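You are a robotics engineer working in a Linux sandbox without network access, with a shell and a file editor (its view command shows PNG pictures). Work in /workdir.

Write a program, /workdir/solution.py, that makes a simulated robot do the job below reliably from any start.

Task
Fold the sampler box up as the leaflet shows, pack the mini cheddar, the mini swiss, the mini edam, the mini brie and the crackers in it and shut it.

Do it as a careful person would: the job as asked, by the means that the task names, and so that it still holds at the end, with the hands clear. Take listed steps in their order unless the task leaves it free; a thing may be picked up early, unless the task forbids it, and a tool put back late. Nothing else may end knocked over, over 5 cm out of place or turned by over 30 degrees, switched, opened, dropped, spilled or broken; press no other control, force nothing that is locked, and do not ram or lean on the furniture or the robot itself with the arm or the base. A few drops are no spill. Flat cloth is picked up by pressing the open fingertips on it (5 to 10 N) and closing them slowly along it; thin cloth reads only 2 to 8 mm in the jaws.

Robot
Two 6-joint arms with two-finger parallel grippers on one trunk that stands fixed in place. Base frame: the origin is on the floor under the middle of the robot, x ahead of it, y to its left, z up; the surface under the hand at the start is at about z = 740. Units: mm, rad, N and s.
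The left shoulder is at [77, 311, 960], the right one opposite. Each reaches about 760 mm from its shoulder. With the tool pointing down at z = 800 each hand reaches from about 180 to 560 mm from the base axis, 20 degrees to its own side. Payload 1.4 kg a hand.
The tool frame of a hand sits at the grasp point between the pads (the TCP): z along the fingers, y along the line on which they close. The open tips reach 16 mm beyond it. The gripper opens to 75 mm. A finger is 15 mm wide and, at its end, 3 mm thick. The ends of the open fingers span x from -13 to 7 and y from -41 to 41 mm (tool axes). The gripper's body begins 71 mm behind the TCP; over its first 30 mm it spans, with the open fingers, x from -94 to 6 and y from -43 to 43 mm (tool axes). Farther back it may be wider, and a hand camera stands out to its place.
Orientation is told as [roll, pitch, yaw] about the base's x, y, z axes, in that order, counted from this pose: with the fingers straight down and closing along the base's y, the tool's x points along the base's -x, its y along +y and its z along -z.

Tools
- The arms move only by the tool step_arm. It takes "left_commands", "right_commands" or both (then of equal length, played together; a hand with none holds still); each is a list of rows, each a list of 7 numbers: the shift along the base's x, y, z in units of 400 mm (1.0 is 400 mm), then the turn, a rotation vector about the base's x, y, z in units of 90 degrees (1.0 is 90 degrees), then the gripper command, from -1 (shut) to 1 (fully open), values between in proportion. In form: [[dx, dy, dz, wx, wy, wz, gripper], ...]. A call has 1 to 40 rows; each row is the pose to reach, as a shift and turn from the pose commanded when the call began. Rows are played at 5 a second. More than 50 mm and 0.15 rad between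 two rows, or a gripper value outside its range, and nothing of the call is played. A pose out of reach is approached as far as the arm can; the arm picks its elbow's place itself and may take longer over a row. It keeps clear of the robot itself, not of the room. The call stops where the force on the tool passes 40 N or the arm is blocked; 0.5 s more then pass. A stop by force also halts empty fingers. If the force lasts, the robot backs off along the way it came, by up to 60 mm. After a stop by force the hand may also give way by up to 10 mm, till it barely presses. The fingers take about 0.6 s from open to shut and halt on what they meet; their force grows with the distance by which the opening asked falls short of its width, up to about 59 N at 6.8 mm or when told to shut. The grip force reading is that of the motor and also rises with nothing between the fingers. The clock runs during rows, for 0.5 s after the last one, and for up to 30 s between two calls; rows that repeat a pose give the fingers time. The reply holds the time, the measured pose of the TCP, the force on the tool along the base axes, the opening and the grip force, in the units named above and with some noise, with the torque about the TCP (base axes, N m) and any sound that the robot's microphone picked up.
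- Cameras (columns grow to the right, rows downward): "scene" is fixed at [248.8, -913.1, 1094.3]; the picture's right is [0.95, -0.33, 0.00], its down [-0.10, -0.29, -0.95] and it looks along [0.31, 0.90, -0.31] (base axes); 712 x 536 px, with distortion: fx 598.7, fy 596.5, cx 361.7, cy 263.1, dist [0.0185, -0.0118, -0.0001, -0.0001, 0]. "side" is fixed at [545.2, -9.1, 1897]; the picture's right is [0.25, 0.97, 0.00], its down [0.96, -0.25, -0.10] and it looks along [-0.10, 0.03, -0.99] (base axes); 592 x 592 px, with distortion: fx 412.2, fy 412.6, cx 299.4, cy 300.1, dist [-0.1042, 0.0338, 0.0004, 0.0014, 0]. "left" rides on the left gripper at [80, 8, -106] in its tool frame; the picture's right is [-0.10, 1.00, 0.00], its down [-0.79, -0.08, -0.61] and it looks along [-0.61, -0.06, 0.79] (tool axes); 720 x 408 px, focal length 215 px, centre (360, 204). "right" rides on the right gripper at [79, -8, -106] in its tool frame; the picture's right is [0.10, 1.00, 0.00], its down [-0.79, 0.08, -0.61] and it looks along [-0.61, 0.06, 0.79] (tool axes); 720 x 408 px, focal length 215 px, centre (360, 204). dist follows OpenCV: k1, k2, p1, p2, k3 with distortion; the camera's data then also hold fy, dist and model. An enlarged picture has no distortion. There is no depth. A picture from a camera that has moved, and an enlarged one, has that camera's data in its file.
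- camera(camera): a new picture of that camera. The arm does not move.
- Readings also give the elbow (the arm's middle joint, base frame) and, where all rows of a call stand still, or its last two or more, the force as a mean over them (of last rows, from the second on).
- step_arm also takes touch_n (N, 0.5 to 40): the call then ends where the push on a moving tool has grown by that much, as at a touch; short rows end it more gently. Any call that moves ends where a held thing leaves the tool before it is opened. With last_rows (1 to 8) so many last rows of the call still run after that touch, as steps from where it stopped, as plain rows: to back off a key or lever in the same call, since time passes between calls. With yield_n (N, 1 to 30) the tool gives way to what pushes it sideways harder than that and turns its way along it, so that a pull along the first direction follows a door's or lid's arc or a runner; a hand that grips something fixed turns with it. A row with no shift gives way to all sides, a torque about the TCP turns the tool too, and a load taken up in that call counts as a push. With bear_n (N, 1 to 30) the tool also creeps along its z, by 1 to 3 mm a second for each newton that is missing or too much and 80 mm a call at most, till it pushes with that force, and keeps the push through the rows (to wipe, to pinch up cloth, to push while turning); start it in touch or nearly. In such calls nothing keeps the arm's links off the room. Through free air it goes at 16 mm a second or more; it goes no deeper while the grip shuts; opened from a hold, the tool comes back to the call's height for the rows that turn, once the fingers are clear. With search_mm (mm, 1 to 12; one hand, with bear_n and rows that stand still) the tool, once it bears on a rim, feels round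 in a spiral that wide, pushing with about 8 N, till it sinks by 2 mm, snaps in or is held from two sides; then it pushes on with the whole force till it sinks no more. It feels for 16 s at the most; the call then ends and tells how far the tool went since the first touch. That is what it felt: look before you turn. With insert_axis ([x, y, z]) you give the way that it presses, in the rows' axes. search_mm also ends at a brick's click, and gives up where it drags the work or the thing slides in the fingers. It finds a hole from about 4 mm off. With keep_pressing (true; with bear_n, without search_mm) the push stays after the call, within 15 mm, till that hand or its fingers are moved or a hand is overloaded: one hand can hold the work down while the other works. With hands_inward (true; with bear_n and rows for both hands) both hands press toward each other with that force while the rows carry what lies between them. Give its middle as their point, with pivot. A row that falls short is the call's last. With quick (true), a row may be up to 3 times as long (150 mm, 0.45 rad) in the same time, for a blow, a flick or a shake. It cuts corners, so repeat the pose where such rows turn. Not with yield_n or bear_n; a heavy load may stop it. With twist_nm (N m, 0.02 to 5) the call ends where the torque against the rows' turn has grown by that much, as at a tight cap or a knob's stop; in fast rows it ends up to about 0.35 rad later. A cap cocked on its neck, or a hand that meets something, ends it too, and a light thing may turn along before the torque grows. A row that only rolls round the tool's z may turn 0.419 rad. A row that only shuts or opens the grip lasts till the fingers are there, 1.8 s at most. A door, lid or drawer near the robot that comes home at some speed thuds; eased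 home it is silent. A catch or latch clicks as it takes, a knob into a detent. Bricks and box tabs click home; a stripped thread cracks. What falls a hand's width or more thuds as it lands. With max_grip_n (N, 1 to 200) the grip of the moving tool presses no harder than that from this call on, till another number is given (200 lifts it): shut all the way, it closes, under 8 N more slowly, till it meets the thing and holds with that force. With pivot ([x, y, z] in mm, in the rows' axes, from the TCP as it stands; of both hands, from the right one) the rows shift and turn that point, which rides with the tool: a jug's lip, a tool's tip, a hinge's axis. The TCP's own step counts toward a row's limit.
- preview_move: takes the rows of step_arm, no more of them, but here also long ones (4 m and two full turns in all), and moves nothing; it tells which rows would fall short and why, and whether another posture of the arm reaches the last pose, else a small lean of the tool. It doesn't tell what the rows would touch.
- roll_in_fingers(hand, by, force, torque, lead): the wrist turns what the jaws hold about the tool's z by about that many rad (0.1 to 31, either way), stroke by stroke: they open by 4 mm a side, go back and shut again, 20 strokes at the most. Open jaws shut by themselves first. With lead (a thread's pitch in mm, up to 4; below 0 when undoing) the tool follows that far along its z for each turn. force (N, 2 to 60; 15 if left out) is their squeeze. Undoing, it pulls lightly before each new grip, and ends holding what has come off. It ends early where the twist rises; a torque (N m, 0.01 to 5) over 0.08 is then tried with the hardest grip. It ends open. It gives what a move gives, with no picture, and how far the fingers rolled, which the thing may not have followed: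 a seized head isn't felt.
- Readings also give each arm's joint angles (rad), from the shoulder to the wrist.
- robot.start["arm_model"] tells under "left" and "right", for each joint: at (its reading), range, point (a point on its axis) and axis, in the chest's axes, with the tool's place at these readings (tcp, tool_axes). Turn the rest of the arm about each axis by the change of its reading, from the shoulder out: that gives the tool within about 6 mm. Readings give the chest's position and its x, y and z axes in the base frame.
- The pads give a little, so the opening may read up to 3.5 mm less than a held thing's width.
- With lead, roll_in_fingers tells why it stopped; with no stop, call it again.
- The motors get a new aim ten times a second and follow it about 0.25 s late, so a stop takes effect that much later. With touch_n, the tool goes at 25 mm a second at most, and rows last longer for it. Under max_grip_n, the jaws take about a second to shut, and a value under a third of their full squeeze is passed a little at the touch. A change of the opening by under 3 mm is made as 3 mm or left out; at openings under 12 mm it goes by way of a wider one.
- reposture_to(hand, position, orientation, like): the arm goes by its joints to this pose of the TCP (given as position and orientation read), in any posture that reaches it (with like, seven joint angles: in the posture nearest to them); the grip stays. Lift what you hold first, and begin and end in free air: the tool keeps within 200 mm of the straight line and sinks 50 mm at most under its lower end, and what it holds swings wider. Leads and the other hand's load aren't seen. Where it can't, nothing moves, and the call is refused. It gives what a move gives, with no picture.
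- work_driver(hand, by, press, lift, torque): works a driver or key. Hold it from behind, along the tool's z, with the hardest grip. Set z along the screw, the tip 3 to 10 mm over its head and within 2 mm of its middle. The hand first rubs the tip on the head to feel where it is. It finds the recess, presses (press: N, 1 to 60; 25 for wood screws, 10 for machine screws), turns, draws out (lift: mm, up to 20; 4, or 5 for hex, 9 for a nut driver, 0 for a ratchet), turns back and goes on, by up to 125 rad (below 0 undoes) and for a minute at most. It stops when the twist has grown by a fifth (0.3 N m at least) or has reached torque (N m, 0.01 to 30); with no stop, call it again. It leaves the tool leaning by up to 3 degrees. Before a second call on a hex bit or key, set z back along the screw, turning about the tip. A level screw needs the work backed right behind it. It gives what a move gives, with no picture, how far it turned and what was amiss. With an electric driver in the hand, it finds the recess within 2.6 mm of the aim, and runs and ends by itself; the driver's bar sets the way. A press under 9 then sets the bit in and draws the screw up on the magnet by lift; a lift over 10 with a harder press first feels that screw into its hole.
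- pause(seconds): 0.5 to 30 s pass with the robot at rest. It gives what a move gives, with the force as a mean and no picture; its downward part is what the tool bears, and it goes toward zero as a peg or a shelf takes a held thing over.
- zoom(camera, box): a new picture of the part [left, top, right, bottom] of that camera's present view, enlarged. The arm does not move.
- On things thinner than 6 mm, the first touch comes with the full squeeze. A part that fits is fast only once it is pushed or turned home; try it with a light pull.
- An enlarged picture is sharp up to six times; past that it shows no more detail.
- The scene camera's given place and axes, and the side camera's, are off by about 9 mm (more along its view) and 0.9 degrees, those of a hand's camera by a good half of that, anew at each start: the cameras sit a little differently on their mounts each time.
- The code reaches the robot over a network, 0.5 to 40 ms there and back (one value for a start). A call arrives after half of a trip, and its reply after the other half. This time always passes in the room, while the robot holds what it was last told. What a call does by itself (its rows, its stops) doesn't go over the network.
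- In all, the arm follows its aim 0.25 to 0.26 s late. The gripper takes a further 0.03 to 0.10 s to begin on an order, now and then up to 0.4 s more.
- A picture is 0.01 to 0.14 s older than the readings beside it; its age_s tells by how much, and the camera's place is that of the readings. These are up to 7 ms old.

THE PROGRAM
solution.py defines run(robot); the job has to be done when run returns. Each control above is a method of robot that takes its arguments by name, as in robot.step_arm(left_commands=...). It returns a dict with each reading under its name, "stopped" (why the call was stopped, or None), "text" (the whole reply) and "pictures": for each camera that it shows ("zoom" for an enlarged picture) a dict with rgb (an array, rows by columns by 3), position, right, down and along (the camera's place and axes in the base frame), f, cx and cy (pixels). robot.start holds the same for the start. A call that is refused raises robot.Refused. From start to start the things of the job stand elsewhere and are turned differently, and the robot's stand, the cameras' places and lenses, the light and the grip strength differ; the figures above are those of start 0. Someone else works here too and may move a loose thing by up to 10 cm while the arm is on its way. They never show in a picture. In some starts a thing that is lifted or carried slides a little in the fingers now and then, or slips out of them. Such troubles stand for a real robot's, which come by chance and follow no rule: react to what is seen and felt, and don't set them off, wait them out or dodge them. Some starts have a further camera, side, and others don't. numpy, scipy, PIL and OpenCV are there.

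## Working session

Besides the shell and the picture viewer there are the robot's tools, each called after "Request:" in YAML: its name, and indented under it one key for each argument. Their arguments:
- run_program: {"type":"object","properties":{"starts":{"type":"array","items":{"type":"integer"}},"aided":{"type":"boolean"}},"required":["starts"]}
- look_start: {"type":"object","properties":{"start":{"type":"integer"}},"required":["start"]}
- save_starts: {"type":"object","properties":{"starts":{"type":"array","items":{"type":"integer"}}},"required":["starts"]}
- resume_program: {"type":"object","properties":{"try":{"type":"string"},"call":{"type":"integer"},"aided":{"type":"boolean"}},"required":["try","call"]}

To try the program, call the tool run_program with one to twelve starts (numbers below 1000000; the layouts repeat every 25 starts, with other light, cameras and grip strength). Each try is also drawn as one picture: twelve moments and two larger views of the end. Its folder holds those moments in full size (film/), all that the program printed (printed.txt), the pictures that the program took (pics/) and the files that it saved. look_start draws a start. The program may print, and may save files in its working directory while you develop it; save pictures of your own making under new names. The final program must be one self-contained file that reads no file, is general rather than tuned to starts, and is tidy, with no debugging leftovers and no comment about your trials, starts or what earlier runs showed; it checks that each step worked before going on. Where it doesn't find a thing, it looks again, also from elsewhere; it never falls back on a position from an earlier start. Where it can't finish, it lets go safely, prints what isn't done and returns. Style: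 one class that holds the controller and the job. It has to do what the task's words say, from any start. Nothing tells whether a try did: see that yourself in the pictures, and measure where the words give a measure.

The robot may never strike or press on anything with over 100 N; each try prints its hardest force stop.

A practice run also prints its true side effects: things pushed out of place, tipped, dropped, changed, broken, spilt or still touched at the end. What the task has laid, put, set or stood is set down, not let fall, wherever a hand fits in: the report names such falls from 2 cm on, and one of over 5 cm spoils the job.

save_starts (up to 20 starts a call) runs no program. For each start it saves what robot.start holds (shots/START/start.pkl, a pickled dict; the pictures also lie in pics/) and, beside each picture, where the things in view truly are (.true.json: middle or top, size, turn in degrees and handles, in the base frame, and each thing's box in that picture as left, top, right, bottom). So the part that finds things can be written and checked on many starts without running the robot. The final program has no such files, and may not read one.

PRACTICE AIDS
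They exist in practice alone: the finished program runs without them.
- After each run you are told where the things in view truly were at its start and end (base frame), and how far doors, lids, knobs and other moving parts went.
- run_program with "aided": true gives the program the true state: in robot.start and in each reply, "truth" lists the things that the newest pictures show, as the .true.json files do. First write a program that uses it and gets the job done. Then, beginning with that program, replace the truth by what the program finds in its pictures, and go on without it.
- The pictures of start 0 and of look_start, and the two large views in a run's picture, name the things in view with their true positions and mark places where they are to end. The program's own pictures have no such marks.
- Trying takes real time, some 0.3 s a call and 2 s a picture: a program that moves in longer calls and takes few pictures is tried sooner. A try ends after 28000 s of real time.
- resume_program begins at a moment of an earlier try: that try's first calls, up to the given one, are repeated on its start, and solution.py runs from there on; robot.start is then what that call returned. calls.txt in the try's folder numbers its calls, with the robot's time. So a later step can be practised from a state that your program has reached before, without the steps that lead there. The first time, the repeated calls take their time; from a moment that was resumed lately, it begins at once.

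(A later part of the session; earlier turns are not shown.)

```bash
cd /workdir; cat src/planner.py src/sight.py
```

```text
from rig import *


class Planner(Rig):
    # ---- planning

    def frames(self, **angles):
        return panel_frames(self.place, {**self.angles, **angles})

    def spot(self, name, x, y, z=0.0, **angles):
        R, t = self.frames(**angles)[name]
        return t + apply(R, vec(x, y, z))

    def outward(self, name):
        """The way out from a panel's crease when it lies flat."""
        return frame_at(self.place)[0] @ PANELS[name].out

    def obstacles(self, but=None, margin=1.0):
        return self.furniture + [block for name, place in self.items.items() if name not in (but, self.carrying)
                                 for block in item_blocks(name, place, margin)]

    def options(self, h, family, choices, touched=(), pressed=(), blocks=None, keep=40, leeway=7):
        """The best strokes of a family, over all combinations of its choices ({name: {value: cost}}).

        The fingertips may meet the touched panels, and the whole hand the pressed ones."""
        index = np.indices([len(values) for values in choices.values()]).reshape(len(choices), -1)
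        if not index.size:
            return []
        picks = {name: np.reshape(list(values), (len(values), -1))[i].astype(float) for (name, values), i in zip(choices.items(), index)}
        costs = sum(np.array(list(values.values()))[i] for values, i in zip(choices.values(), index))
        costs = costs + self.whim * self.chance.uniform(0, 1, len(costs))
        keys, arm = family(**picks), self.arms[h]

        def gathered(name, *shape):
            return np.stack([np.broadcast_to(getattr(k, name), (len(costs), *shape)) for k in keys], 1)

        R, gap = gathered("R", 3, 3), gathered("gap", 1)
        p = gathered("tip", 3) - apply(R, gathered("offset", 3))
        q, room = inverse(arm, p, R)
        sent = q + push_offsets(arm, q, gathered("push", 6))
        smooth = np.abs(np.diff(q, axis=1)).max((1, 2)) < 1
        margin = np.where(smooth, np.minimum(room, joint_room(arm, sent) + 0.05).min(1) / 0.12, -1)
        live = np.flatnonzero(margin > 0)
        live = live[np.argsort(costs[live] - merit(margin[live]))][:6 * keep]
        if not len(live):
            return []
        room = chest_room(arm_balls(arm, sent[live])).min(1) * 4 / 22
        blocks = self.obstacles() if blocks is None else blocks
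        for i, k in enumerate(keys):
            centres, radii = hand_balls(p[live, i], R[live, i], gap[live, i])
            room = np.minimum(room, (centres[..., 2] - radii - TABLE)[:, ~IS_TIP].min(1))
            low, high = centres.min(0) - radii[:, None] - 10, centres.max(0) + radii[:, None] + 10
            panels = [(panel_block(name, frame), name in touched)
                      for name, frame in self.frames(**key_row(k, live).angles).items() if name not in pressed]
            for block, touch in panels + [(block, False) for block in blocks]:
                middle, size = np.atleast_2d(block[1]), np.abs(block[0]) @ block[2]
                near = ((low < (middle + size).max(0)) & (high > (middle - size).min(0))).all(1) & ~(IS_TIP & touch)
                if near.any():
                    room = np.minimum(room, block_room(block, centres[:, near], radii[near]).min(1) + leeway * touch)
        margin[live] = np.minimum(margin[live], room / 4)
        return [SimpleNamespace(hand=h, keys=[key_row(k, i) for k in keys], q=q[i], sent=sent[i], margin=margin[i], cost=costs[i],
                                pick={name: values[i].squeeze()[()] for name, values in picks.items()})
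                for i in live[np.argsort(costs[live] - merit(margin[live]))][:keep] if margin[i] > 0]

    def swept(self, keys):
        """Blocks that fill the room which the panels pass through during a stroke."""
        last, blocks = self.frames(), []
        for k in keys:
            for name, frame in self.frames(**k.angles).items():
                if np.abs(frame[0] - last[name][0]).max() > 0.15:
                    R, middle, half = panel_block(name, frame)
                    blocks.append((R, middle, half + 4))
                    last[name] = frame
        return blocks

    def best_pair(self, movers, holders, cost=None, during=slice(None)):
        """The stroke and the other hand's hold that go best together."""
        best = plan_of()
        if not movers or not holders:
            return best
        held = [arm_balls(self.arms[holders[0].hand], np.array([getattr(o, name)[-1] for o in holders])) for name in ("q", "sent")]
        for mover in movers:
            margin = np.minimum(mover.margin, [o.margin for o in holders])
            costs = mover.cost + np.array([o.cost + (cost(mover, o) if cost else 0) for o in holders])
            live = np.flatnonzero(merit(margin) - costs > best.score)
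            if len(live):
                for q, (centres, radii), spare in zip((mover.q[during], mover.sent[during]), held, (0, 25)):
                    some = q[np.linspace(0, len(q) - 1, 5).astype(int)]
                    room = apart(arm_balls(self.arms[mover.hand], some), (centres[live, None], radii)).min(1)
                    margin[live] = np.minimum(margin[live], (room - spare) / 22)
                i = live[(merit(margin) - costs)[live].argmax()]
                best = best_plan([best, plan_of([mover, holders[i]], margin[i], costs[i])])
        return best

    def transit_room(self, h, q, gap):
        """Free room of postures (..., 6) from the table, the box, other things, the chest and the other arm."""
        arm, other = self.arms[h], OTHER[h]
        links, (p, R) = arm_balls(arm, q), forward(arm, q)[:2]
        centres, radii = hand_balls(p, R, gap)
        centres, radii = np.concatenate([centres, links[0][..., 3:13, :]], -2), np.r_[radii, links[1][3:13] - 12]
        if self.carrying:
            centres, radii = np.concatenate([centres, (p + 5 * R[..., 2])[..., None, :]], -2), np.r_[radii, 38]
        room = np.minimum((centres[..., 2] - radii).min(-1) - TABLE - 10, chest_room(links) + 8)
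        for posture, spare in ((self.joints(other), 0), (self.command[other] + self.arms[other].offset, 25)):
            room = np.minimum(room, apart(links, arm_balls(self.arms[other], posture)) - spare)
        for block in self.obstacles() + [panel_block(name, frame) for name, frame in self.frames().items()]:
            low = (centres[..., 2] - radii).min(-1) < block[1][2] + np.abs(block[0][2]) @ block[2] + 25
            room[low] = np.minimum(room[low], block_room(block, centres[low], radii).min(-1))
        return room

    def way_to(self, h, goal, gap):
        """Joint angles that lead to a posture through free air, round about where the straight way is too tight."""
        start, limits = self.joints(h), self.arms[h].range
        u = np.linspace(0, 1, 12)[:, None]
        ends = self.transit_room(h, np.array([start, goal]), gap)
        need = np.minimum(25, np.minimum(ends[0] - 3 + np.linspace(0, 120, 24), ends[1] - 3 + np.linspace(120, 0, 24)))
        best = (-np.inf, None)
        for scatter in (0, 0.15, 0.3, 0.5, 0.8):
            count = 40 if scatter else 1
            drift = self.chance.normal(0, scatter, (count, 6)) + scatter * np.array([0, -0.8, 0.5, 0, 0, 0])
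            vias = np.clip(start + self.chance.uniform(0.2, 0.8, (count, 1)) * (goal - start) + drift, limits[:, 0] + 0.1, limits[:, 1] - 0.1)
            ways = np.concatenate([start + u * (vias[:, None] - start), vias[:, None] + u * (goal - vias[:, None])], 1)
            score = np.minimum((self.transit_room(h, ways, gap) - need).min(1), 0) - norm(drift)
            best = max(best, (score.max(), vias[score.argmax()]), key=lambda b: b[0])
            if best[0] > -2.5:
                break
        self.tightest = best[0]
        return np.vstack([self.joint_line(h, start, best[1]), self.joint_line(h, best[1], goal)])

    def travel(self, h, goal, gap=None, hold=0):
        gap = self.opening[h] if gap is None else gap
        path = self.way_to(h, goal, max(gap, self.opening[h]))
        self.pushes[h], self.trim[h] = np.zeros(6), np.zeros(6)
        self.play({h: (self.commands_for(h, path), gap)}, hold)
        if hold:
            self.learn(h, self.read_joints(h) - (goal - path[-min(len(path), 4)]), unloaded=True)

    def parked(self, h):
        """A posture beside the work, from which the hand's camera sees it and which hides it from no other."""
        side = np.sign(self.arms[h].points[0][1])
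        return inverse(self.arms[h], vec(280, 390 * side, TABLE + 280), hand_axes(ACROSS, 7 * side, 33, skew=-18 * side))[0]

    def stand_by(self, *hands):
        for h in hands or HANDS:
            if np.abs(self.joints(h) - self.parked(h)).max() > 0.08:
                self.travel(h, self.parked(h), hold=1)

    def withdraw(self, h, *shifts, gap=None):
        """Take the push off a hand and move it straight by the shifts."""
        p, R = self.pose(h)
        self.trim[h] = np.zeros(6)
        here = key(p + R[:, 2] * TIP, R, self.opening[h], step=14)
        opened = changed(here, opening=here.gap if gap is None else gap)
        self.follow({h: [here]}, 1)
        self.follow({h: [opened] * (1 if gap is None else 3) + [raised(opened, 0, shift) for shift in np.cumsum(shifts, 0)]})
from strokes import *


class Sight(Strokes):
    # ---- calibration

    def survey(self):
        """Find the blank, and from it the joints' offsets and the cameras' true places."""
        for _ in range(4):
            self.find_blank()
            before = self.sight_blank(self.fixed[-1])
            sightings = []
            for h in HANDS:
                for q in self.survey_postures(h):
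                    with suppress(Setback):
                        self.travel(h, q, 75.0, 2)
                        sightings.append((h, self.joints(h) - self.arms[h].offset, self.sight_blank(h, close=False)))
                self.stand_by(h)
            after = self.sight_blank(self.fixed[-1])
            origin = frame_at(self.place)[1]
            if before and after and norm((origin - before.t) @ before.R - (origin - after.t) @ after.R) < 2.5:
                if self.calibrate_arms([sighting for sighting in sightings if sighting[2]]):
                    break
        else:
            raise Setback("the cameras could not be calibrated")
        for name in self.fixed:
            fit = self.sight_blank(name)
            if fit:
                self.mounts[name] = (fit.R, fit.t)
        self.find_furniture()

    def find_blank(self):
        for h in HANDS:
            self.play({h: (self.commands_for(h, self.joint_line(h, self.joints(h), self.parked(h))), 75.0)}, 1)
        self.place, match = locate_blank([self.look(name) for name in self.fixed])
        if match < 0.5:
            self.place, match = locate_blank([self.look(name) for name in self.cameras])
        self.find_furniture()

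    def find_furniture(self):
        names = self.fixed if len(self.fixed) > 1 else self.cameras
        self.table, leaflet = locate_furniture([self.view(name) for name in names], self.place)
        self.furniture = [] if leaflet is None else [leaflet_block(leaflet)]

    def survey_postures(self, h, count=7, n=3000):
        """Varied postures from which the hand's camera sees much of the blank."""
        axes, origin = frame_at(self.place)
        side, draw = np.sign(self.arms[h].points[0][1]), partial(self.chance.uniform, size=(n, 1))
        p = vec(draw(260, 500), side * draw(-40, 260), TABLE + draw(80, 170))
        R = turn(vec(draw(-0.5, 0.5), draw(-0.5, 0.5), 0)) @ turn(draw(-3, 3) * UP) @ DOWN
        q, room = inverse(self.arms[h], p, R)
        eye = p + R @ self.mounts[h][1]
        x, y, z = np.moveaxis((origin + FLAT_POINTS[::6] @ axes.T - eye[:, None]) @ (R @ self.mounts[h][0]), -1, 0)
        seen = ((abs(x) < 1.55 * z) & (y > -0.85 * z) & (y < np.where(abs(x) < 0.8 * z, -0.05, 0.85) * z)).mean(1)
        options = q[(room > 0.15) & (eye[:, 2] > TABLE + 130) & (seen > 0.45)]
        options = options[self.transit_room(h, options, 75.0) > 40]
        chosen = [options.mean(0)]
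        for _ in range(count):
            chosen.append(options[norm((options[:, None] - np.array(chosen)) * [1.5, 1, 1, 1.3, 1.5, 0.6]).min(1).argmax()])
        return sorted(chosen[1:], key=lambda q: q[5])

    def sight_blank(self, name, close=True):
        """Where a camera must be for the flat blank to lie at its supposed place."""
        axes, origin = frame_at(self.place)
        picture, pose = self.look(name, origin + FLAT_POINTS @ axes.T if close else None, 30)
        seen, _ = locate_blank([(picture, pose)], near=self.place)
        fit = fit_camera_to_blank(picture, pose, seen)
        if fit:
            spin = axes @ frame_at(seen)[0].T
            both = np.kron(np.eye(2), spin)
            return changed(fit, R=spin @ fit.R, t=spin @ (fit.t - frame_at(seen)[1]) + origin, information=both @ fit.information @ both.T)

    def calibrate_arms(self, sightings):
        """Fit the blank's place, the joints' offsets, the stands and the cameras' mounts; odd sightings are left out."""
        origin = frame_at(self.place)[1]
        scatter = np.diag([0.4 ** 2] * 3 + [rad(0.15) ** 2] * 3)
        scales = np.r_[40, 40, rad(4), np.tile(np.r_[rad([0.7, 1.3, 1.0, 2, 1.5, 2.5]), 3, 3, 3, rad([0.35] * 3), 7, 3, 3, rad([0.2, 0.4])], 2)]

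        def unpack(x, h):
            own, foot = x[3 + 17 * HANDS.index(h):][:17], self.arms[h].points[0]
            lean = turn(vec(own[15], own[16] + STAND_LEAN, 0))
            return (changed(self.arms[h], offset=own[:6], stand=(lean, foot + own[12:15] - lean @ foot)),
                    (turn(own[9:12]) @ self.mounts[h][0], self.mounts[h][1] + own[6:9]))

        def misfit(scaled):
            x, out = scaled * scales, [scaled]
            spin, models = turn(UP * x[2]), {h: unpack(x, h) for h in HANDS}
            for (h, q, fit), root in zip(sightings, roots):
                arm, (R, t) = models[h]
                p, tool = forward(arm, q + arm.offset)[:2]
                seen = spin @ (fit.t - origin) + origin + x[:3] * LEVEL
                out.append(root @ np.r_[p + tool @ t - seen, turn_of(tool @ R @ (spin @ fit.R).T)])
            return np.concatenate(out)

        while all(sum(sighting[0] == h for sighting in sightings) >= 4 for h in HANDS):
            roots = [np.linalg.cholesky(np.linalg.inv(scatter + 4 * np.linalg.inv(fit.information))).T for _, _, fit in sightings]
            result = least_squares(misfit, np.zeros(len(scales)), loss="soft_l1", f_scale=2.0)
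            self.errors = errors = norm(result.fun[len(scales):].reshape(-1, 6))
            if errors.max() < 7:
                x = result.x * scales
                self.place = self.place + x[:3]
                for h in HANDS:
                    self.arms[h], self.mounts[h] = unpack(x, h)
                return True
            del sightings[errors.argmax()]
        return False

    # ---- watching

    def view(self, name, points=None):
        picture, pose = self.look(name, points)
        return study(picture, pose, norm(pose[1] - frame_at(self.place)[1]))

    def box_corners(self, margin=25.0):
        points = np.vstack([t + np.c_[PANELS[name].outline, np.zeros(len(PANELS[name].outline))] @ R.T for name, (R, t) in self.frames().items()])
        return np.vstack([points + margin * shift for shift in (AHEAD, -AHEAD, ACROSS, -ACROSS, UP)])
```

```bash
cd /workdir; cat src/strokes.py
```

```text
from planner import *

# Panels that begin flat on the table: their length, and the stretch of their crease where the fingers fit.
FLAT_FOLDS = {"side": (53.3, (-80, 80)), "wing": (45.0, (220, 312)), "flap": (44.5, (-65, 65)), "inner": (51.3, (-22, 22))}
CREASE_MOMENT = 265.0
LIFT_TOP = 48.0
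CREASED = 105.0
# Rolling the front wall: its angle, the inner wall's angle to it, the finger's reach along that, the push inward and down.
# At the end the tabs scrape along the floor, so the fingers go down to them.
ROLLING = [(0, 0, 30, 0, 0), (48, 76, 30, 3, 2), (60, 82, 30, 3, 2), (72, 80, 30, 4, 1), (82, 75, 31, 5, 1), (90, 72, 33, 6, 1),
           (90, 85, 35, 4, 3), (90, 100, 37, 2, 5), (90, 112, 38, 2, 5), (90, 125, 40, 2, 6), (90, 137, 44, 3, 7), (90, 147, 49, 3, 7),
           (90, 155, 53, 3, 5), (90, 164, 51, 3, 0), (90, 172, 49, 3, -2)]
FLIPS, PITCHES = spread((1, -1)), (-15, 0, 15, 30)
GRIPS = {(flip, pitch): 0.015 * abs(pitch) for flip in FLIPS for pitch in (-30, -15, 0, 15, 28, 38, 47)}


class Strokes(Planner):
    # ---- strokes on the box

    def crease(self, name, along=0.0):
        """A point on a crease, the way out along the unfolded panel and the way that the panel folds."""
        panel = PANELS[name]
        R, t = self.frames()[panel.parent]
        return t + apply(R, panel.point + np.abs(panel.axis) * along), R @ panel.out, R[:, 2]

    def edge_key(self, name, edge, angles, R, gap, touch, force, depth, clear=0.0, step=6.0, slope=0.0):
        """The finger, reaching depth past a point on a panel's edge, pushes on its outer face."""
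        axes, origin = self.frames(**angles)[name]
        normal, radial = axes[..., 2], axes @ PANELS[name].out
        across, corner = np.cross(radial, normal), origin + apply(axes, edge - UP * CARD / 2)
        down = apply(turn(across * rad(-slope)), unit(R[..., 2] - across * dot(R[..., 2], across)))
        by_tip = dot(down, normal) > 0
        down, facing = np.where(by_tip, -radial, down), np.where(by_tip, normal, np.cross(down, across))
        slant = np.maximum(np.arccos(np.clip(dot(facing, normal), -1, 1)) - rad(25), 0)
        return key(corner + depth * down - clear * facing, R, gap, force * (normal - np.tan(slant) * radial), step, touch, angles)

    def pin_options(self, h, panel, spots, blocks, force=24.0):
        """The open fingers hold a panel down on the table."""
        def family(spot, heading, pitch):
            R, point = hand_axes(AHEAD, pitch=pitch, skew=heading), self.spot(panel, spot[:, :1], spot[:, 1:], 2.5)
            on = key(point, R, 65, touch=(low_corner(pitch), 0))
            return [raised(on, 65), raised(on, 6), raised(on, -1, step=4), key(point, R, 65, -force * UP, touch=(low_corner(pitch), 0))]

        spots = {spot: cost for spot, cost in spots.items() if self.spot(panel, *spot)[0] > self.table[0][0] + 40}
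        choices = {"spot": spots, "heading": spread(range(0, 360, 24)), "pitch": spread(PITCHES, 0.008)}
        return self.options(h, family, choices, ("base", "lid", "back", "front", "top"), blocks=self.obstacles() + blocks, keep=200)

    def pinned(self, strokes, panel, spots, cost=None):
        """The best stroke of either hand, with the other hand holding a panel down."""
        plans = []
        for h in HANDS:
            options = strokes(h)
            plans.append(self.best_pair(options, options and self.pin_options(OTHER[h], panel, spots, self.swept(options[0].keys)), cost))
        return best_plan(plans)

    def lift_options(self, h, name):
        """One fingertip holds the card down by a crease, the other nips the panel's edge and lifts it, twice."""
        length, stretch = FLAT_FOLDS[name.strip("+-")]
        (_, out, up), inside, wide = self.crease(name), 12.0, length + 22

        def reach(angle):
            outward, upward = inside + length * cos(angle) + 0.5 * sin(angle), length * sin(angle) - 0.5 * cos(angle) - 2.5
            return outward * out + upward * up, np.degrees(np.arctan2(upward, outward))

        def family(along, flip, pitch):
            inner = self.crease(name, along)[0] - inside * out + 2.5 * up

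            def pose(angle, lift, force, outer_force, gap=None, since=0, **more):
                span, slope = reach(angle)
                R = hand_axes(out, reach(since)[1] - reach(0)[1] - slope, pitch, flip)
                return key(inner + lift * up, R, gap or norm(span), -(force + outer_force) * up, touch=(low_corner(pitch), -flip),
                           angles={name: angle}, couple=np.cross(span, -outer_force * up), **more)

            def nip(since, angles):
                return ([pose(0, 0, 22, 5, wide), pose(0, 0, 22, 5, opening=0)]
                        + [pose(a, 0, 28, -ramp(a, since, since + 15) * CREASE_MOMENT / length, since=since, opening=0) for a in angles]
                        + [pose(angles[-1] / 2, 0, 15, 0, since=since, opening=0), pose(angles[-1] / 2, 0, 4, 0, wide, since)])

            return ([pose(0, 65, 0, 0, wide), pose(0, 6, 0, 0, wide, step=10), pose(0, -2, 0, 0, wide, step=3)]
                    + nip(0, (1.5, 3, 5, 7, 9, 12, 15, 18, 22)) + nip(6, np.r_[8, 10, 13, 17, np.linspace(22, LIFT_TOP, 5)])
                    + [pose(LIFT_TOP / 2, 65, 0, 0, wide, 6, step=18)])

        def cost(along):
            """The inner finger needs the table under it, and the outer one must not catch on the table's edge."""
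            hinge, edge = self.crease(name, along)[0][0], self.table[0][0]
            caught = hinge + (length + 18) * out[0] < edge < hinge + length * out[0] + 6
            return 0.001 * abs(along) + 2.5 * caught + 5 * (hinge - inside * out[0] < edge + 8)

        choices = {"along": {along: cost(along) for along in np.linspace(*stretch, 5)}, "flip": FLIPS, "pitch": spread(PITCHES, 0.03)}
        return self.options(h, family, choices, (name, PANELS[name].parent, "front"))

    def plan_lift(self, name):
        return self.plan_alone(lambda h: self.lift_options(h, name))

    def fold_options(self, h, name, top):
        """A pad under a lifted edge pushes the panel over to top degrees and eases it back."""
        length, stretch = FLAT_FOLDS[name.strip("+-")]
        panel, start, out = PANELS[name], self.angles[name], self.outward(name)

        def need(angle):
            """The force that the crease takes, and more where a side's ears meet the floor."""
            return 5.2 * ramp(angle, start, start + 12) + (name in SIDES) * (0.8 * (angle > 60) + 0.45 * max(angle - 131, 0))

        def family(along, flip, skew, lean, pitch):
            edge = panel.point + np.abs(panel.axis) * along + length * panel.out
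            depth = np.clip((length * sin(start) - 2) / cos(lean), 4, 10)

            def pose(angle, force, **more):
                R = hand_axes(out, lean + (np.clip(lean, 0, 12) - lean) * ramp(angle, 60, 130), pitch, flip, skew)
                return self.edge_key(name, edge, {name: angle}, R, 75 - 33 * ramp(angle, 45, 90), (low_corner(pitch), flip), force,
                                     depth + (10 - depth) * ramp(angle + lean, 75, 100), **more)

            near = raised(pose(start, 0, clear=9), 9 * sin(lean), out * (2 + depth * sin(np.maximum(lean, 0))), 10)
            away = pose(rest_angle(top) - 3, 0, clear=10, step=10)
            angles = np.maximum.accumulate([start + 6, start + 14, 40, 55, 70, *np.linspace(90, top, 6)])
            return ([raised(near, 65), near, pose(start, 0, step=4)] + [pose(angle, need(angle)) for angle in angles]
                    + [pose(0.85 * top, 3, step=10), pose(0.7 * top, 1.5, step=10), away, raised(away, 45)])

        choices = {"along": spread(np.linspace(*stretch, 5), 0.001), "flip": FLIPS, "skew": spread((-15, 0, 15), 0.06),
                   "lean": spread((-5, 5, 15, 28), 0.03, 28), "pitch": spread(PITCHES, 0.012)}
        return self.options(h, family, choices, (name,))

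    def plan_fold(self, name, top):
        panel = PANELS[name]
        middle, along = ACROSS * 251 * (panel.parent == "lid"), np.abs(panel.axis)
        spots = {tuple((middle + a * panel.out + b * along)[:2]): 0.002 * (10 - a) for a in (-55, -20, 10) for b in (-70, -35, 0, 35, 70)}
        return self.pinned(lambda h: self.fold_options(h, name, top), panel.parent, spots,
                           lambda stroke, pin: 0.5 * ((stroke.pick["along"] - along[:2] @ pin.pick["spot"]) / 90) ** 2)

    def ear_options(self, h, name, top):
        """One finger sweeps an ear inward; the other, outside the wall, pinches it on to top degrees."""
        side = PANELS[name].parent
        sx, sy, out = PANELS[side].out[0], PANELS[name].out[1], self.outward(side)
        rest, first = self.angles[side], self.angles[name]

        def family(lean, pitch, flip, skew):
            R = hand_axes(out, lean, pitch, flip, skew)
            corner = np.where(dot(R[..., 0], self.outward(name)) < 0, 5, np.minimum(0.4 * pitch - 18, -5))

            def pose(angle, wall, clear, force=0.0, step=6.0):
                angles = {name: angle, side: wall}
                point = self.spot(name, sx * (120 + 9 * ramp(angle, 10, 80)), sy * (148 - 16 * ramp(angle, 25, 95)), -CARD / 2 - clear, **angles)
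                return key(point, R, 20 + 38 * ramp(angle, 0, 90), force * self.frames(**angles)[name][0][:, 2], step, (corner, -flip), angles)

            def pinch(angle, gap, **more):
                angles = {name: angle, side: 90 - lean}
                point = self.spot(side, sx * 129, sy * (98.2 - 34 * abs(cos(angle))), -CARD / 2, **angles)
                return key(point, R, gap, touch=(corner, flip), angles=angles, **more)

            near, away = pose(first, rest, 24, step=9), raised(pinch(120, 75), 0, 20 * out)
            sweep = np.maximum((first / 2 + 5, 15, 30, 45, 60, 80, 100, 120), first)
            return ([raised(near, 50), near, pose(first, rest, 9)]
                    + [pose(angle, min(rest + 3, 88), np.interp(angle, [0, 90, 120], [9, 4, 0]), 1.2, 7) for angle in sweep]
                    + [pinch(125, 36), pinch(top, 2 * CARD + 34 * sin(top), opening=0), pinch(120, 40), away, raised(away, 50)])

        choices = {"lean": spread((-10, 0, 10, 20), 0.02, 15), "pitch": spread(PITCHES, 0.015), "flip": FLIPS, "skew": spread((-15, 0, 15), 0.04)}
        return self.options(h, family, choices, (name, side), leeway=9)

    def plan_ear(self, name, top):
        spots = {(x, PANELS[name].out[1] * y): 0.4 * ((y - 120) / 90) ** 2 for x in (-50, 0, 50) for y in (-20, 20, 60, 115)}
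        return self.pinned(lambda h: self.ear_options(h, name, top), "base", spots)

    def raise_options(self, h):
        """The back of the shut fingers, under the inner wall's lifted edge, pushes the front wall up."""
        out, start = self.outward("front"), self.angles
        depth = np.clip(self.spot("inner", 0, -212.6, -CARD / 2)[2] - TABLE - 5, 3, 10)

        def family(along, flip, lean, pitch):
            def pose(front, bend, force, clear=0, step=10):
                angles = {"front": max(front, start["front"]), "top": start["top"] + bend, "inner": start["inner"] + bend}
                return self.edge_key("inner", vec(along, -214, 0), angles, hand_axes(out, lean, pitch, flip), 0, (low_corner(pitch), -flip),
                                     force, depth + (21 - depth) * ramp(front, 5, 40), clear + 3, step, slope=-17)

            near, away = pose(0, 0, 0, clear=9), pose(32, 5, 0, clear=14)
            return ([raised(near, 65), near, pose(0, 0, 0, step=4)]
                    + [pose(front, min(front / 2, 7), 3 * ramp(front, 0, 10), step=8) for front in (5, 12, 25, 40, 60, 82)]
                    + [pose(55, 7, 0), away, raised(away, 45, 30 * out)])

        choices = {"along": spread((-50, -15, 15, 50), 0.004), "flip": FLIPS, "lean": spread((28, 35), 0.03, 35), "pitch": spread(PITCHES, 0.02)}
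        return self.options(h, family, choices, pressed=ROLLED)

    def crease_options(self, h):
        """The pads clamp the inner wall together with the narrow top, so that the top's own crease has to give."""
        out, start = self.outward("front"), self.angles
        first = 90 - sum(start[name] for name in ROLLED)

        def family(along, flip, pitch):
            def pose(front, lean, gap, back=0.0, force=0.0, **more):
                R, angles = hand_axes(out, lean, pitch, flip), {"front": front, "top": 90 - lean - front, "inner": 0}
                axes, origin = self.frames(front=front)["front"]
                return key(origin + apply(axes, vec(along, -154.7, 0)) + back * (cos(lean) * UP + sin(lean) * out), R, gap, -force * axes[:, 2],
                           touch=(low_corner(pitch) / 2, 0), angles=angles, couple=force * 50 * np.cross(out, UP), **more)

            front, rest = start["front"], 90 - 28 - rest_angle(CREASED)
            bends = [pose(front + u * (20 - front), first + u * (70 - CREASED - first), CARD, force=6 * (u > 0), opening=0) for u in np.linspace(0, 1, 6)]
            return ([pose(front, first, 44, 90), pose(front, first, 44, 25, step=12), pose(front, first, 24), *bends, pose(28, rest, CARD, opening=0),
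                     pose(28, rest, 40, 6), pose(28, rest, 40, 85, step=15)])

        choices = {"along": spread((-40, -15, 15, 40), 0.002), "flip": FLIPS, "pitch": spread((-15, 0, 15), 0.04)}
        return self.options(h, family, choices, pressed=ROLLED)

    def roll_options(self, h):
        """One fingertip leads the inner wall, and rolls it over the ears once the other has stood the front wall up; both pinch it home."""
        out, start = self.outward("front"), self.angles

        def family(along, flip, lean, pitch):
            def pose(front, over, reach, inward=0.0, down=0.0, clear=0.0, **more):
                front, over = max(front, start["front"]), max(over, start["top"] + start["inner"])
                angles = {"front": front, "top": min(0.7 * over, 80), "inner": over - min(0.7 * over, 80)}
                point = self.spot("inner", along, -161.3 - reach, -CARD / 2 - clear - 3 * max(cos(front + over - 60), 0), **angles)
                span = self.spot("front", along, -143, -CARD / 2 - clear, **angles) - point
                tilt = np.clip(np.degrees(np.arctan2(-span[..., 2:], dot(span, out))), 0, lean)
                gap = np.maximum(dot(span, out) / cos(tilt), -span[..., 2:] / np.maximum(sin(tilt), 0.01))
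                return key(point, hand_axes(out, tilt, pitch, flip), np.minimum(gap, 72), -inward * out - down * UP,
                           touch=(low_corner(pitch), -flip), angles=angles, **more)

            def astride(height, gap=3 * CARD, force=0.0, **more):
                return key(self.spot("base", along, -98.3, height), hand_axes(out, 0, pitch, flip), gap, -force * UP,
                           touch=(low_corner(pitch), 0), angles=dict.fromkeys(ROLLED, 90), **more)

            near = pose(0, 0, 30, clear=12, step=10)
            return ([raised(near, 50, 30 * out), near] + [pose(*row) for row in ROLLING]
                    + [astride(height, force=force, opening=0) for height, force in ((8, 0), (5, 12), (8, 0))]
                    + [astride(10, 36), astride(80, 36, step=15)])

        choices = {"along": spread((-50, -25, 0, 25, 50), 0.002), "flip": FLIPS, "lean": spread((35, 40, 45), 0.05, 45), "pitch": spread(PITCHES, 0.02)}
        return self.options(h, family, choices, ("base",), (*ROLLED, *EARS[:2]))

    def press_options(self, h):
        """The fingertips, set across the rolled wall's top, press its tabs home."""
        def family(along, flip, skew):
            point, R = self.spot("base", along, -95.0, 56), hand_axes(self.outward("side+"), flip=flip, skew=skew)
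            on = key(point, R, 20, step=4)
            return [raised(on, 55), raised(on, 8), *(key(point, R, 20, -force * UP) for force in (4, 11, 18, 25, 31)), on, raised(on, 55)]

        choices = {"along": spread((-40, 0, 40), 0.003), "flip": FLIPS, "skew": spread((-12, 0, 12), 0.03)}
        return self.options(h, family, choices, pressed=(*ROLLED, *EARS[:2]))

    def plan_alone(self, strokes):
        return best_alone(stroke for h in HANDS for stroke in strokes(h))

    def plan_front(self, strokes):
        spots = {(x, y): 0.004 * y for x in (-55, -25, 0, 25, 55) for y in (20, 40, 60)}
        return self.pinned(strokes, "base", spots, lambda stroke, pin: 0.5 * ((stroke.pick["along"] - pin.pick["spot"][0]) / 60) ** 2)

    def prop_options(self, h, wing):
        """A light grip on a wing bends the back wall up, with the lid; the wing turns between the pads."""
        out, hinge = self.outward(wing), frame_at(self.place)[0][:, 0]

        def family(flip, pitch, along):
            def pose(back, gap=3, **more):
                angles = {"back": back, "lid": min(back / 2, 8)}
                R = turn(hinge * rad(pitch * back / 60)) @ hand_axes(out, 90 - self.angles[wing], 0, flip)
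                return key(self.spot(wing, PANELS[wing].out[0] * 117, along, **angles) + R[..., 2] * 4, R, gap, angles=angles, step=14, **more)

            first = max(self.angles["back"], 0)
            near, rest = pose(first, 36), pose(12, 36)
            return ([raised(near, 80), raised(near, 35), near] + [pose(max(back, first), opening=0) for back in (0, 10, 25, 42, 60, 35, 12)]
                    + [rest, raised(rest, 50)])

        return self.options(h, family, {"flip": FLIPS, "pitch": spread((0, 15, 30), 0.005), "along": spread((240, 270, 300), 0.002, 300)}, pressed=WINGS)

    def plan_prop(self):
        spots = {(x, y): -0.002 * y for x in (-50, 0, 50) for y in (-55, -30, 0)}
        return self.pinned(lambda h: [stroke for wing in WINGS for stroke in self.prop_options(h, wing)], "base", spots)

    def swing_options(self, h, top, release):
        """A pad under the lid's end swings the back wall upright and the lid on to top degrees."""
        out, back, lid = self.outward("back"), self.angles["back"], self.angles["lid"]

        def family(along, flip, skew, lean, pitch):
            R = hand_axes(out, lean, pitch, flip, skew)

            def pose(back, lid, clear=0.0):
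                return self.edge_key("lid", vec(along, 349, 0), {"back": back, "lid": lid}, R, 75, (low_corner(pitch), flip), 0,
                                     15 + 10 * ramp(back, 15, 40), clear, 14)

            near, away = pose(back, lid, 15), pose(34, rest_angle(top) - 3, 25)
            return ([raised(near, 50, 40 * out), near] + [pose(back + u * (91 - back), lid + u * 12) for u in np.linspace(0, 1, 6)]
                    + [pose(91, angle) for angle in np.linspace(lid + 12, top, 7)[1:]]
                    + release * [pose(70, (top + rest_angle(top)) / 2), away, raised(away, 30, 20 * out)])

        choices = {"along": spread((-62, -30, 0, 30, 62), 0.002), "flip": FLIPS, "skew": spread((-20, 0, 20), 0.02),
                   "lean": spread((35, 45, 55), 0.01, 45), "pitch": spread((-20, 0, 20, 40), 0.01)}
        return self.options(h, family, choices, ("lid", "flap"))

    def plan_swing(self):
        spots = {(x, y): -0.002 * y for x in (-50, 0, 50) for y in (-70, -50)}
        return self.pinned(lambda h: self.swing_options(h, 13, True), "base", spots)

    def tuck_options(self, h):
        """One fingertip takes over the half-shut lid, the other folds the flap in; the first then presses the lid home."""
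        out, rest = self.outward("front"), self.angles["flap"]

        def family(along, flip, pitch, slant):
            def on_lid(lid, flap, behind, slant, clear=0.0, force=0.0, step=6.0):
                angles = {"back": 90, "lid": lid, "flap": flap}
                return key(self.spot("lid", along, 347.5 - behind, -CARD / 2 - clear, **angles), hand_axes(out, slant + lid - 90, pitch, flip),
                           75, -force * UP, step, (low_corner(pitch), -flip), angles)

            def on_flap(lid, flap, reach, force, clear):
                angles = {"back": 90, "lid": lid, "flap": flap}
                gap = np.minimum((reach * sin(flap) + CARD / 2 + clear) / sin(slant), 75)
                return key(self.spot("flap", along, 347.5 + reach, -CARD / 2, **angles), hand_axes(out, slant + lid - 90, pitch, flip), gap,
                           force * self.frames(**angles)["flap"][0][:, 2], 5, (low_corner(pitch), flip), angles)

            near, home = on_lid(58, rest, 20, 60, 12), on_lid(91, 90, 40, 18, force=7)
            return [raised(near, 45, 15 * out), near, on_lid(62, rest, 20, 56, step=4),
                    on_flap(63, rest, 36, 0, 0), on_flap(64, (rest + 110) / 2, 33, 3, 2), on_flap(66, 110, 30, 4.5, 4),
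                    on_flap(73, 110, 30, 4.5, 4), on_flap(79, 106, 28, 4, 2),
                    on_lid(80, 97, 40, 18), on_lid(86, 95, 40, 18, force=3), home, pushing(home, 0), raised(pushing(home, 0), 55)]

        choices = {"along": spread((-50, -25, 0, 25, 50), 0.003), "flip": FLIPS, "slant": spread((36, 45), 0.02, 36),
                   "pitch": spread((-30, *PITCHES), 0.01)}
        return self.options(h, family, choices, ("lid", "flap"), ROLLED)

    def brace_options(self, h, wall, along):
        """The shut fingers stand against the upright front or back wall."""
        out, angles = self.outward(wall), {"back": 90, "lid": 60}
        point = self.spot(wall, along, PANELS[wall].out[1] * 141, -CARD / 2 - 3, **angles)

        def family(tilt, spin, skew):
            R = hand_axes(out, tilt, skew=skew) @ turn(UP * rad(spin))
            near = key(point + 14 * out, R, 0, step=12, angles=angles)
            return [raised(near, 55, 35 * out), near] + [key(point, R, 0, -force * out, 4, angles=angles) for force in (0, 7)]

        choices = {"tilt": spread((28, 38, 48, 58), 0.01, 38), "spin": spread(range(0, 360, 45)), "skew": spread((-25, 0, 25), 0.01)}
        return self.options(h, family, choices, (wall, "lid"), (*SIDES, *EARS, "top", "inner"))

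    def plan_shut(self):
        rear = "right" if self.outward("back")[1] < 0 else "left"
        takeover = self.best_pair(self.tuck_options(OTHER[rear]), self.swing_options(rear, 58, False), during=slice(3))
        if not takeover.strokes:
            return takeover
        tuck, swing = takeover.strokes
        pairs = [self.best_pair([stroke], self.brace_options(OTHER[stroke.hand], wall, stroke.pick["along"]))
                 for stroke, wall in ((swing, "front"), (tuck, "back"))]
        return changed(min(takeover, *pairs, key=lambda pair: pair.score), strokes=[*pairs[0].strokes, *pairs[1].strokes])

    def shift_options(self, h, wall, places):
        """The fingers take an upright wall and slide the box through places."""
        panel, thickness = PANELS[wall], 9 if wall == "front" else CARD

        def family(along, flip, pitch):
            def astride(place, gap, **more):
                there = self.supposing(place=place)
                R, t = there.frames()[wall]
                point = t + apply(R, panel.point + np.abs(panel.axis) * along + 33 * panel.out + UP * (thickness - CARD) / 2)
                return key(point, hand_axes(there.outward(wall), 90 - self.angles[wall], pitch, flip), gap, **more)

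            first, last = astride(places[0], 40, step=12), astride(places[-1], 40)
            return ([raised(first, 60), raised(first, 30), first] + [astride(place, thickness, opening=0, step=10) for place in places]
                    + [last, raised(last, 60)])

        choices = {"along": spread((-40, 0, 40), 0.005, 0 if wall == "front" else 40), "flip": FLIPS, "pitch": spread(PITCHES, 0.01)}
        return self.options(h, family, choices, pressed=PANELS)

    def standing_walls(self):
        return ["front"] if self.latched() else [side for side in SIDES if self.angles[side] > 65]

    def latched(self):
        return abs(self.angles["front"] - 90) < 7 and self.angles["top"] + self.angles["inner"] > 168

    def plan_shift(self, places):
        return best_alone(stroke for h in HANDS for wall in self.standing_walls() for stroke in self.shift_options(h, wall, places))

    def supposing(self, **fields):
        """A copy of the present knowledge with something changed, to plan with."""
        other = copy(self)
        vars(other).update(fields)
        return other

    # ---- strokes on the goods

    def grasp_options(self, h, name, places, grips=GRIPS, packed=False, keep=40):
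        """The open hand comes down on an item at one of the places; in the box it has less room to spare."""
        item, (floor, height, spare, margin) = ITEMS[name], (CARD, 85, 8, -3) if packed else (0, 60, 24, 1)

        def family(place, grip):
            (axes, origin), flip, pitch = frame_at(place), grip[:, :1], grip[:, 1:]
            R, corner = hand_axes(axes[..., 1], 0, pitch, flip), low_corner(pitch)
            point = origin + axes[..., 0] * item.grip + UP * (floor + 5) + R[..., 0] * (corner + 2) + R[..., 2] * LEVEL * 7 / cos(pitch)
            down = key(point, R, item.width + spare, step=10, touch=(corner, 0))
            return [raised(down, height), raised(down, 28, step=14), down]

        return self.options(h, family, {"place": places, "grip": grips}, ("base",), blocks=self.obstacles(name, margin), keep=keep)

    def graspable(self, h, name, places, grips=GRIPS):
        return {tuple(o.pick["place"]) for o in self.grasp_options(h, name, places, grips, keep=1000) if o.margin > 1}

    def plan_move(self, name, places, packed=False):
        """The best grasp and set-down, by either hand, that bring an item to one of the places ({place: cost})."""
        plans = []
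        for h in HANDS:
            picks = {tuple(o.pick["grip"]): o for o in self.grasp_options(h, name, {tuple(self.items[name]): 0})}
            for put in self.grasp_options(h, name, places, {grip: o.cost - merit(min(o.margin, 1)) for grip, o in picks.items()}, packed):
                pick = picks[tuple(put.pick["grip"])]
                plans.append(plan_of([pick, put], min(pick.margin, put.margin), pick.cost + places[tuple(put.pick["place"])]))
        return best_plan(plans)

    def fetch_options(self, h, name, goals):
        """The fingertips on an item's top slide it to one of the goals ({place: cost})."""
        axes, origin = frame_at(self.items[name])
        top = origin + axes[:, 0] * ITEMS[name].grip + UP * ITEM_HEIGHT
        inward = unit((self.arms[h].points[0] - top) * LEVEL)

        def family(goal, tilt, spin):
            R, way = hand_axes(inward, tilt) @ turn(UP * rad(spin)), frame_at(goal)[1] - origin
            near, last = key(top + 10 * UP, R, 0, step=12), key(top + way, R, 0)
            slide = [key(top + way * u, R, 0, 2 * (u > 0) * unit(way) - 4 * UP, 9) for u in np.linspace(0, 1, 4)]
            return [raised(near, 45, 15 * inward), near, key(top, R, 0, step=4), *slide, last, raised(last, 50)]

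        choices = {"goal": goals, "tilt": spread((0, 12, 25, 35, 45, 55, 62, 69), 0.02, 12), "spin": spread(range(0, 360, 45))}
        return self.options(h, family, choices, blocks=self.obstacles(name))
```

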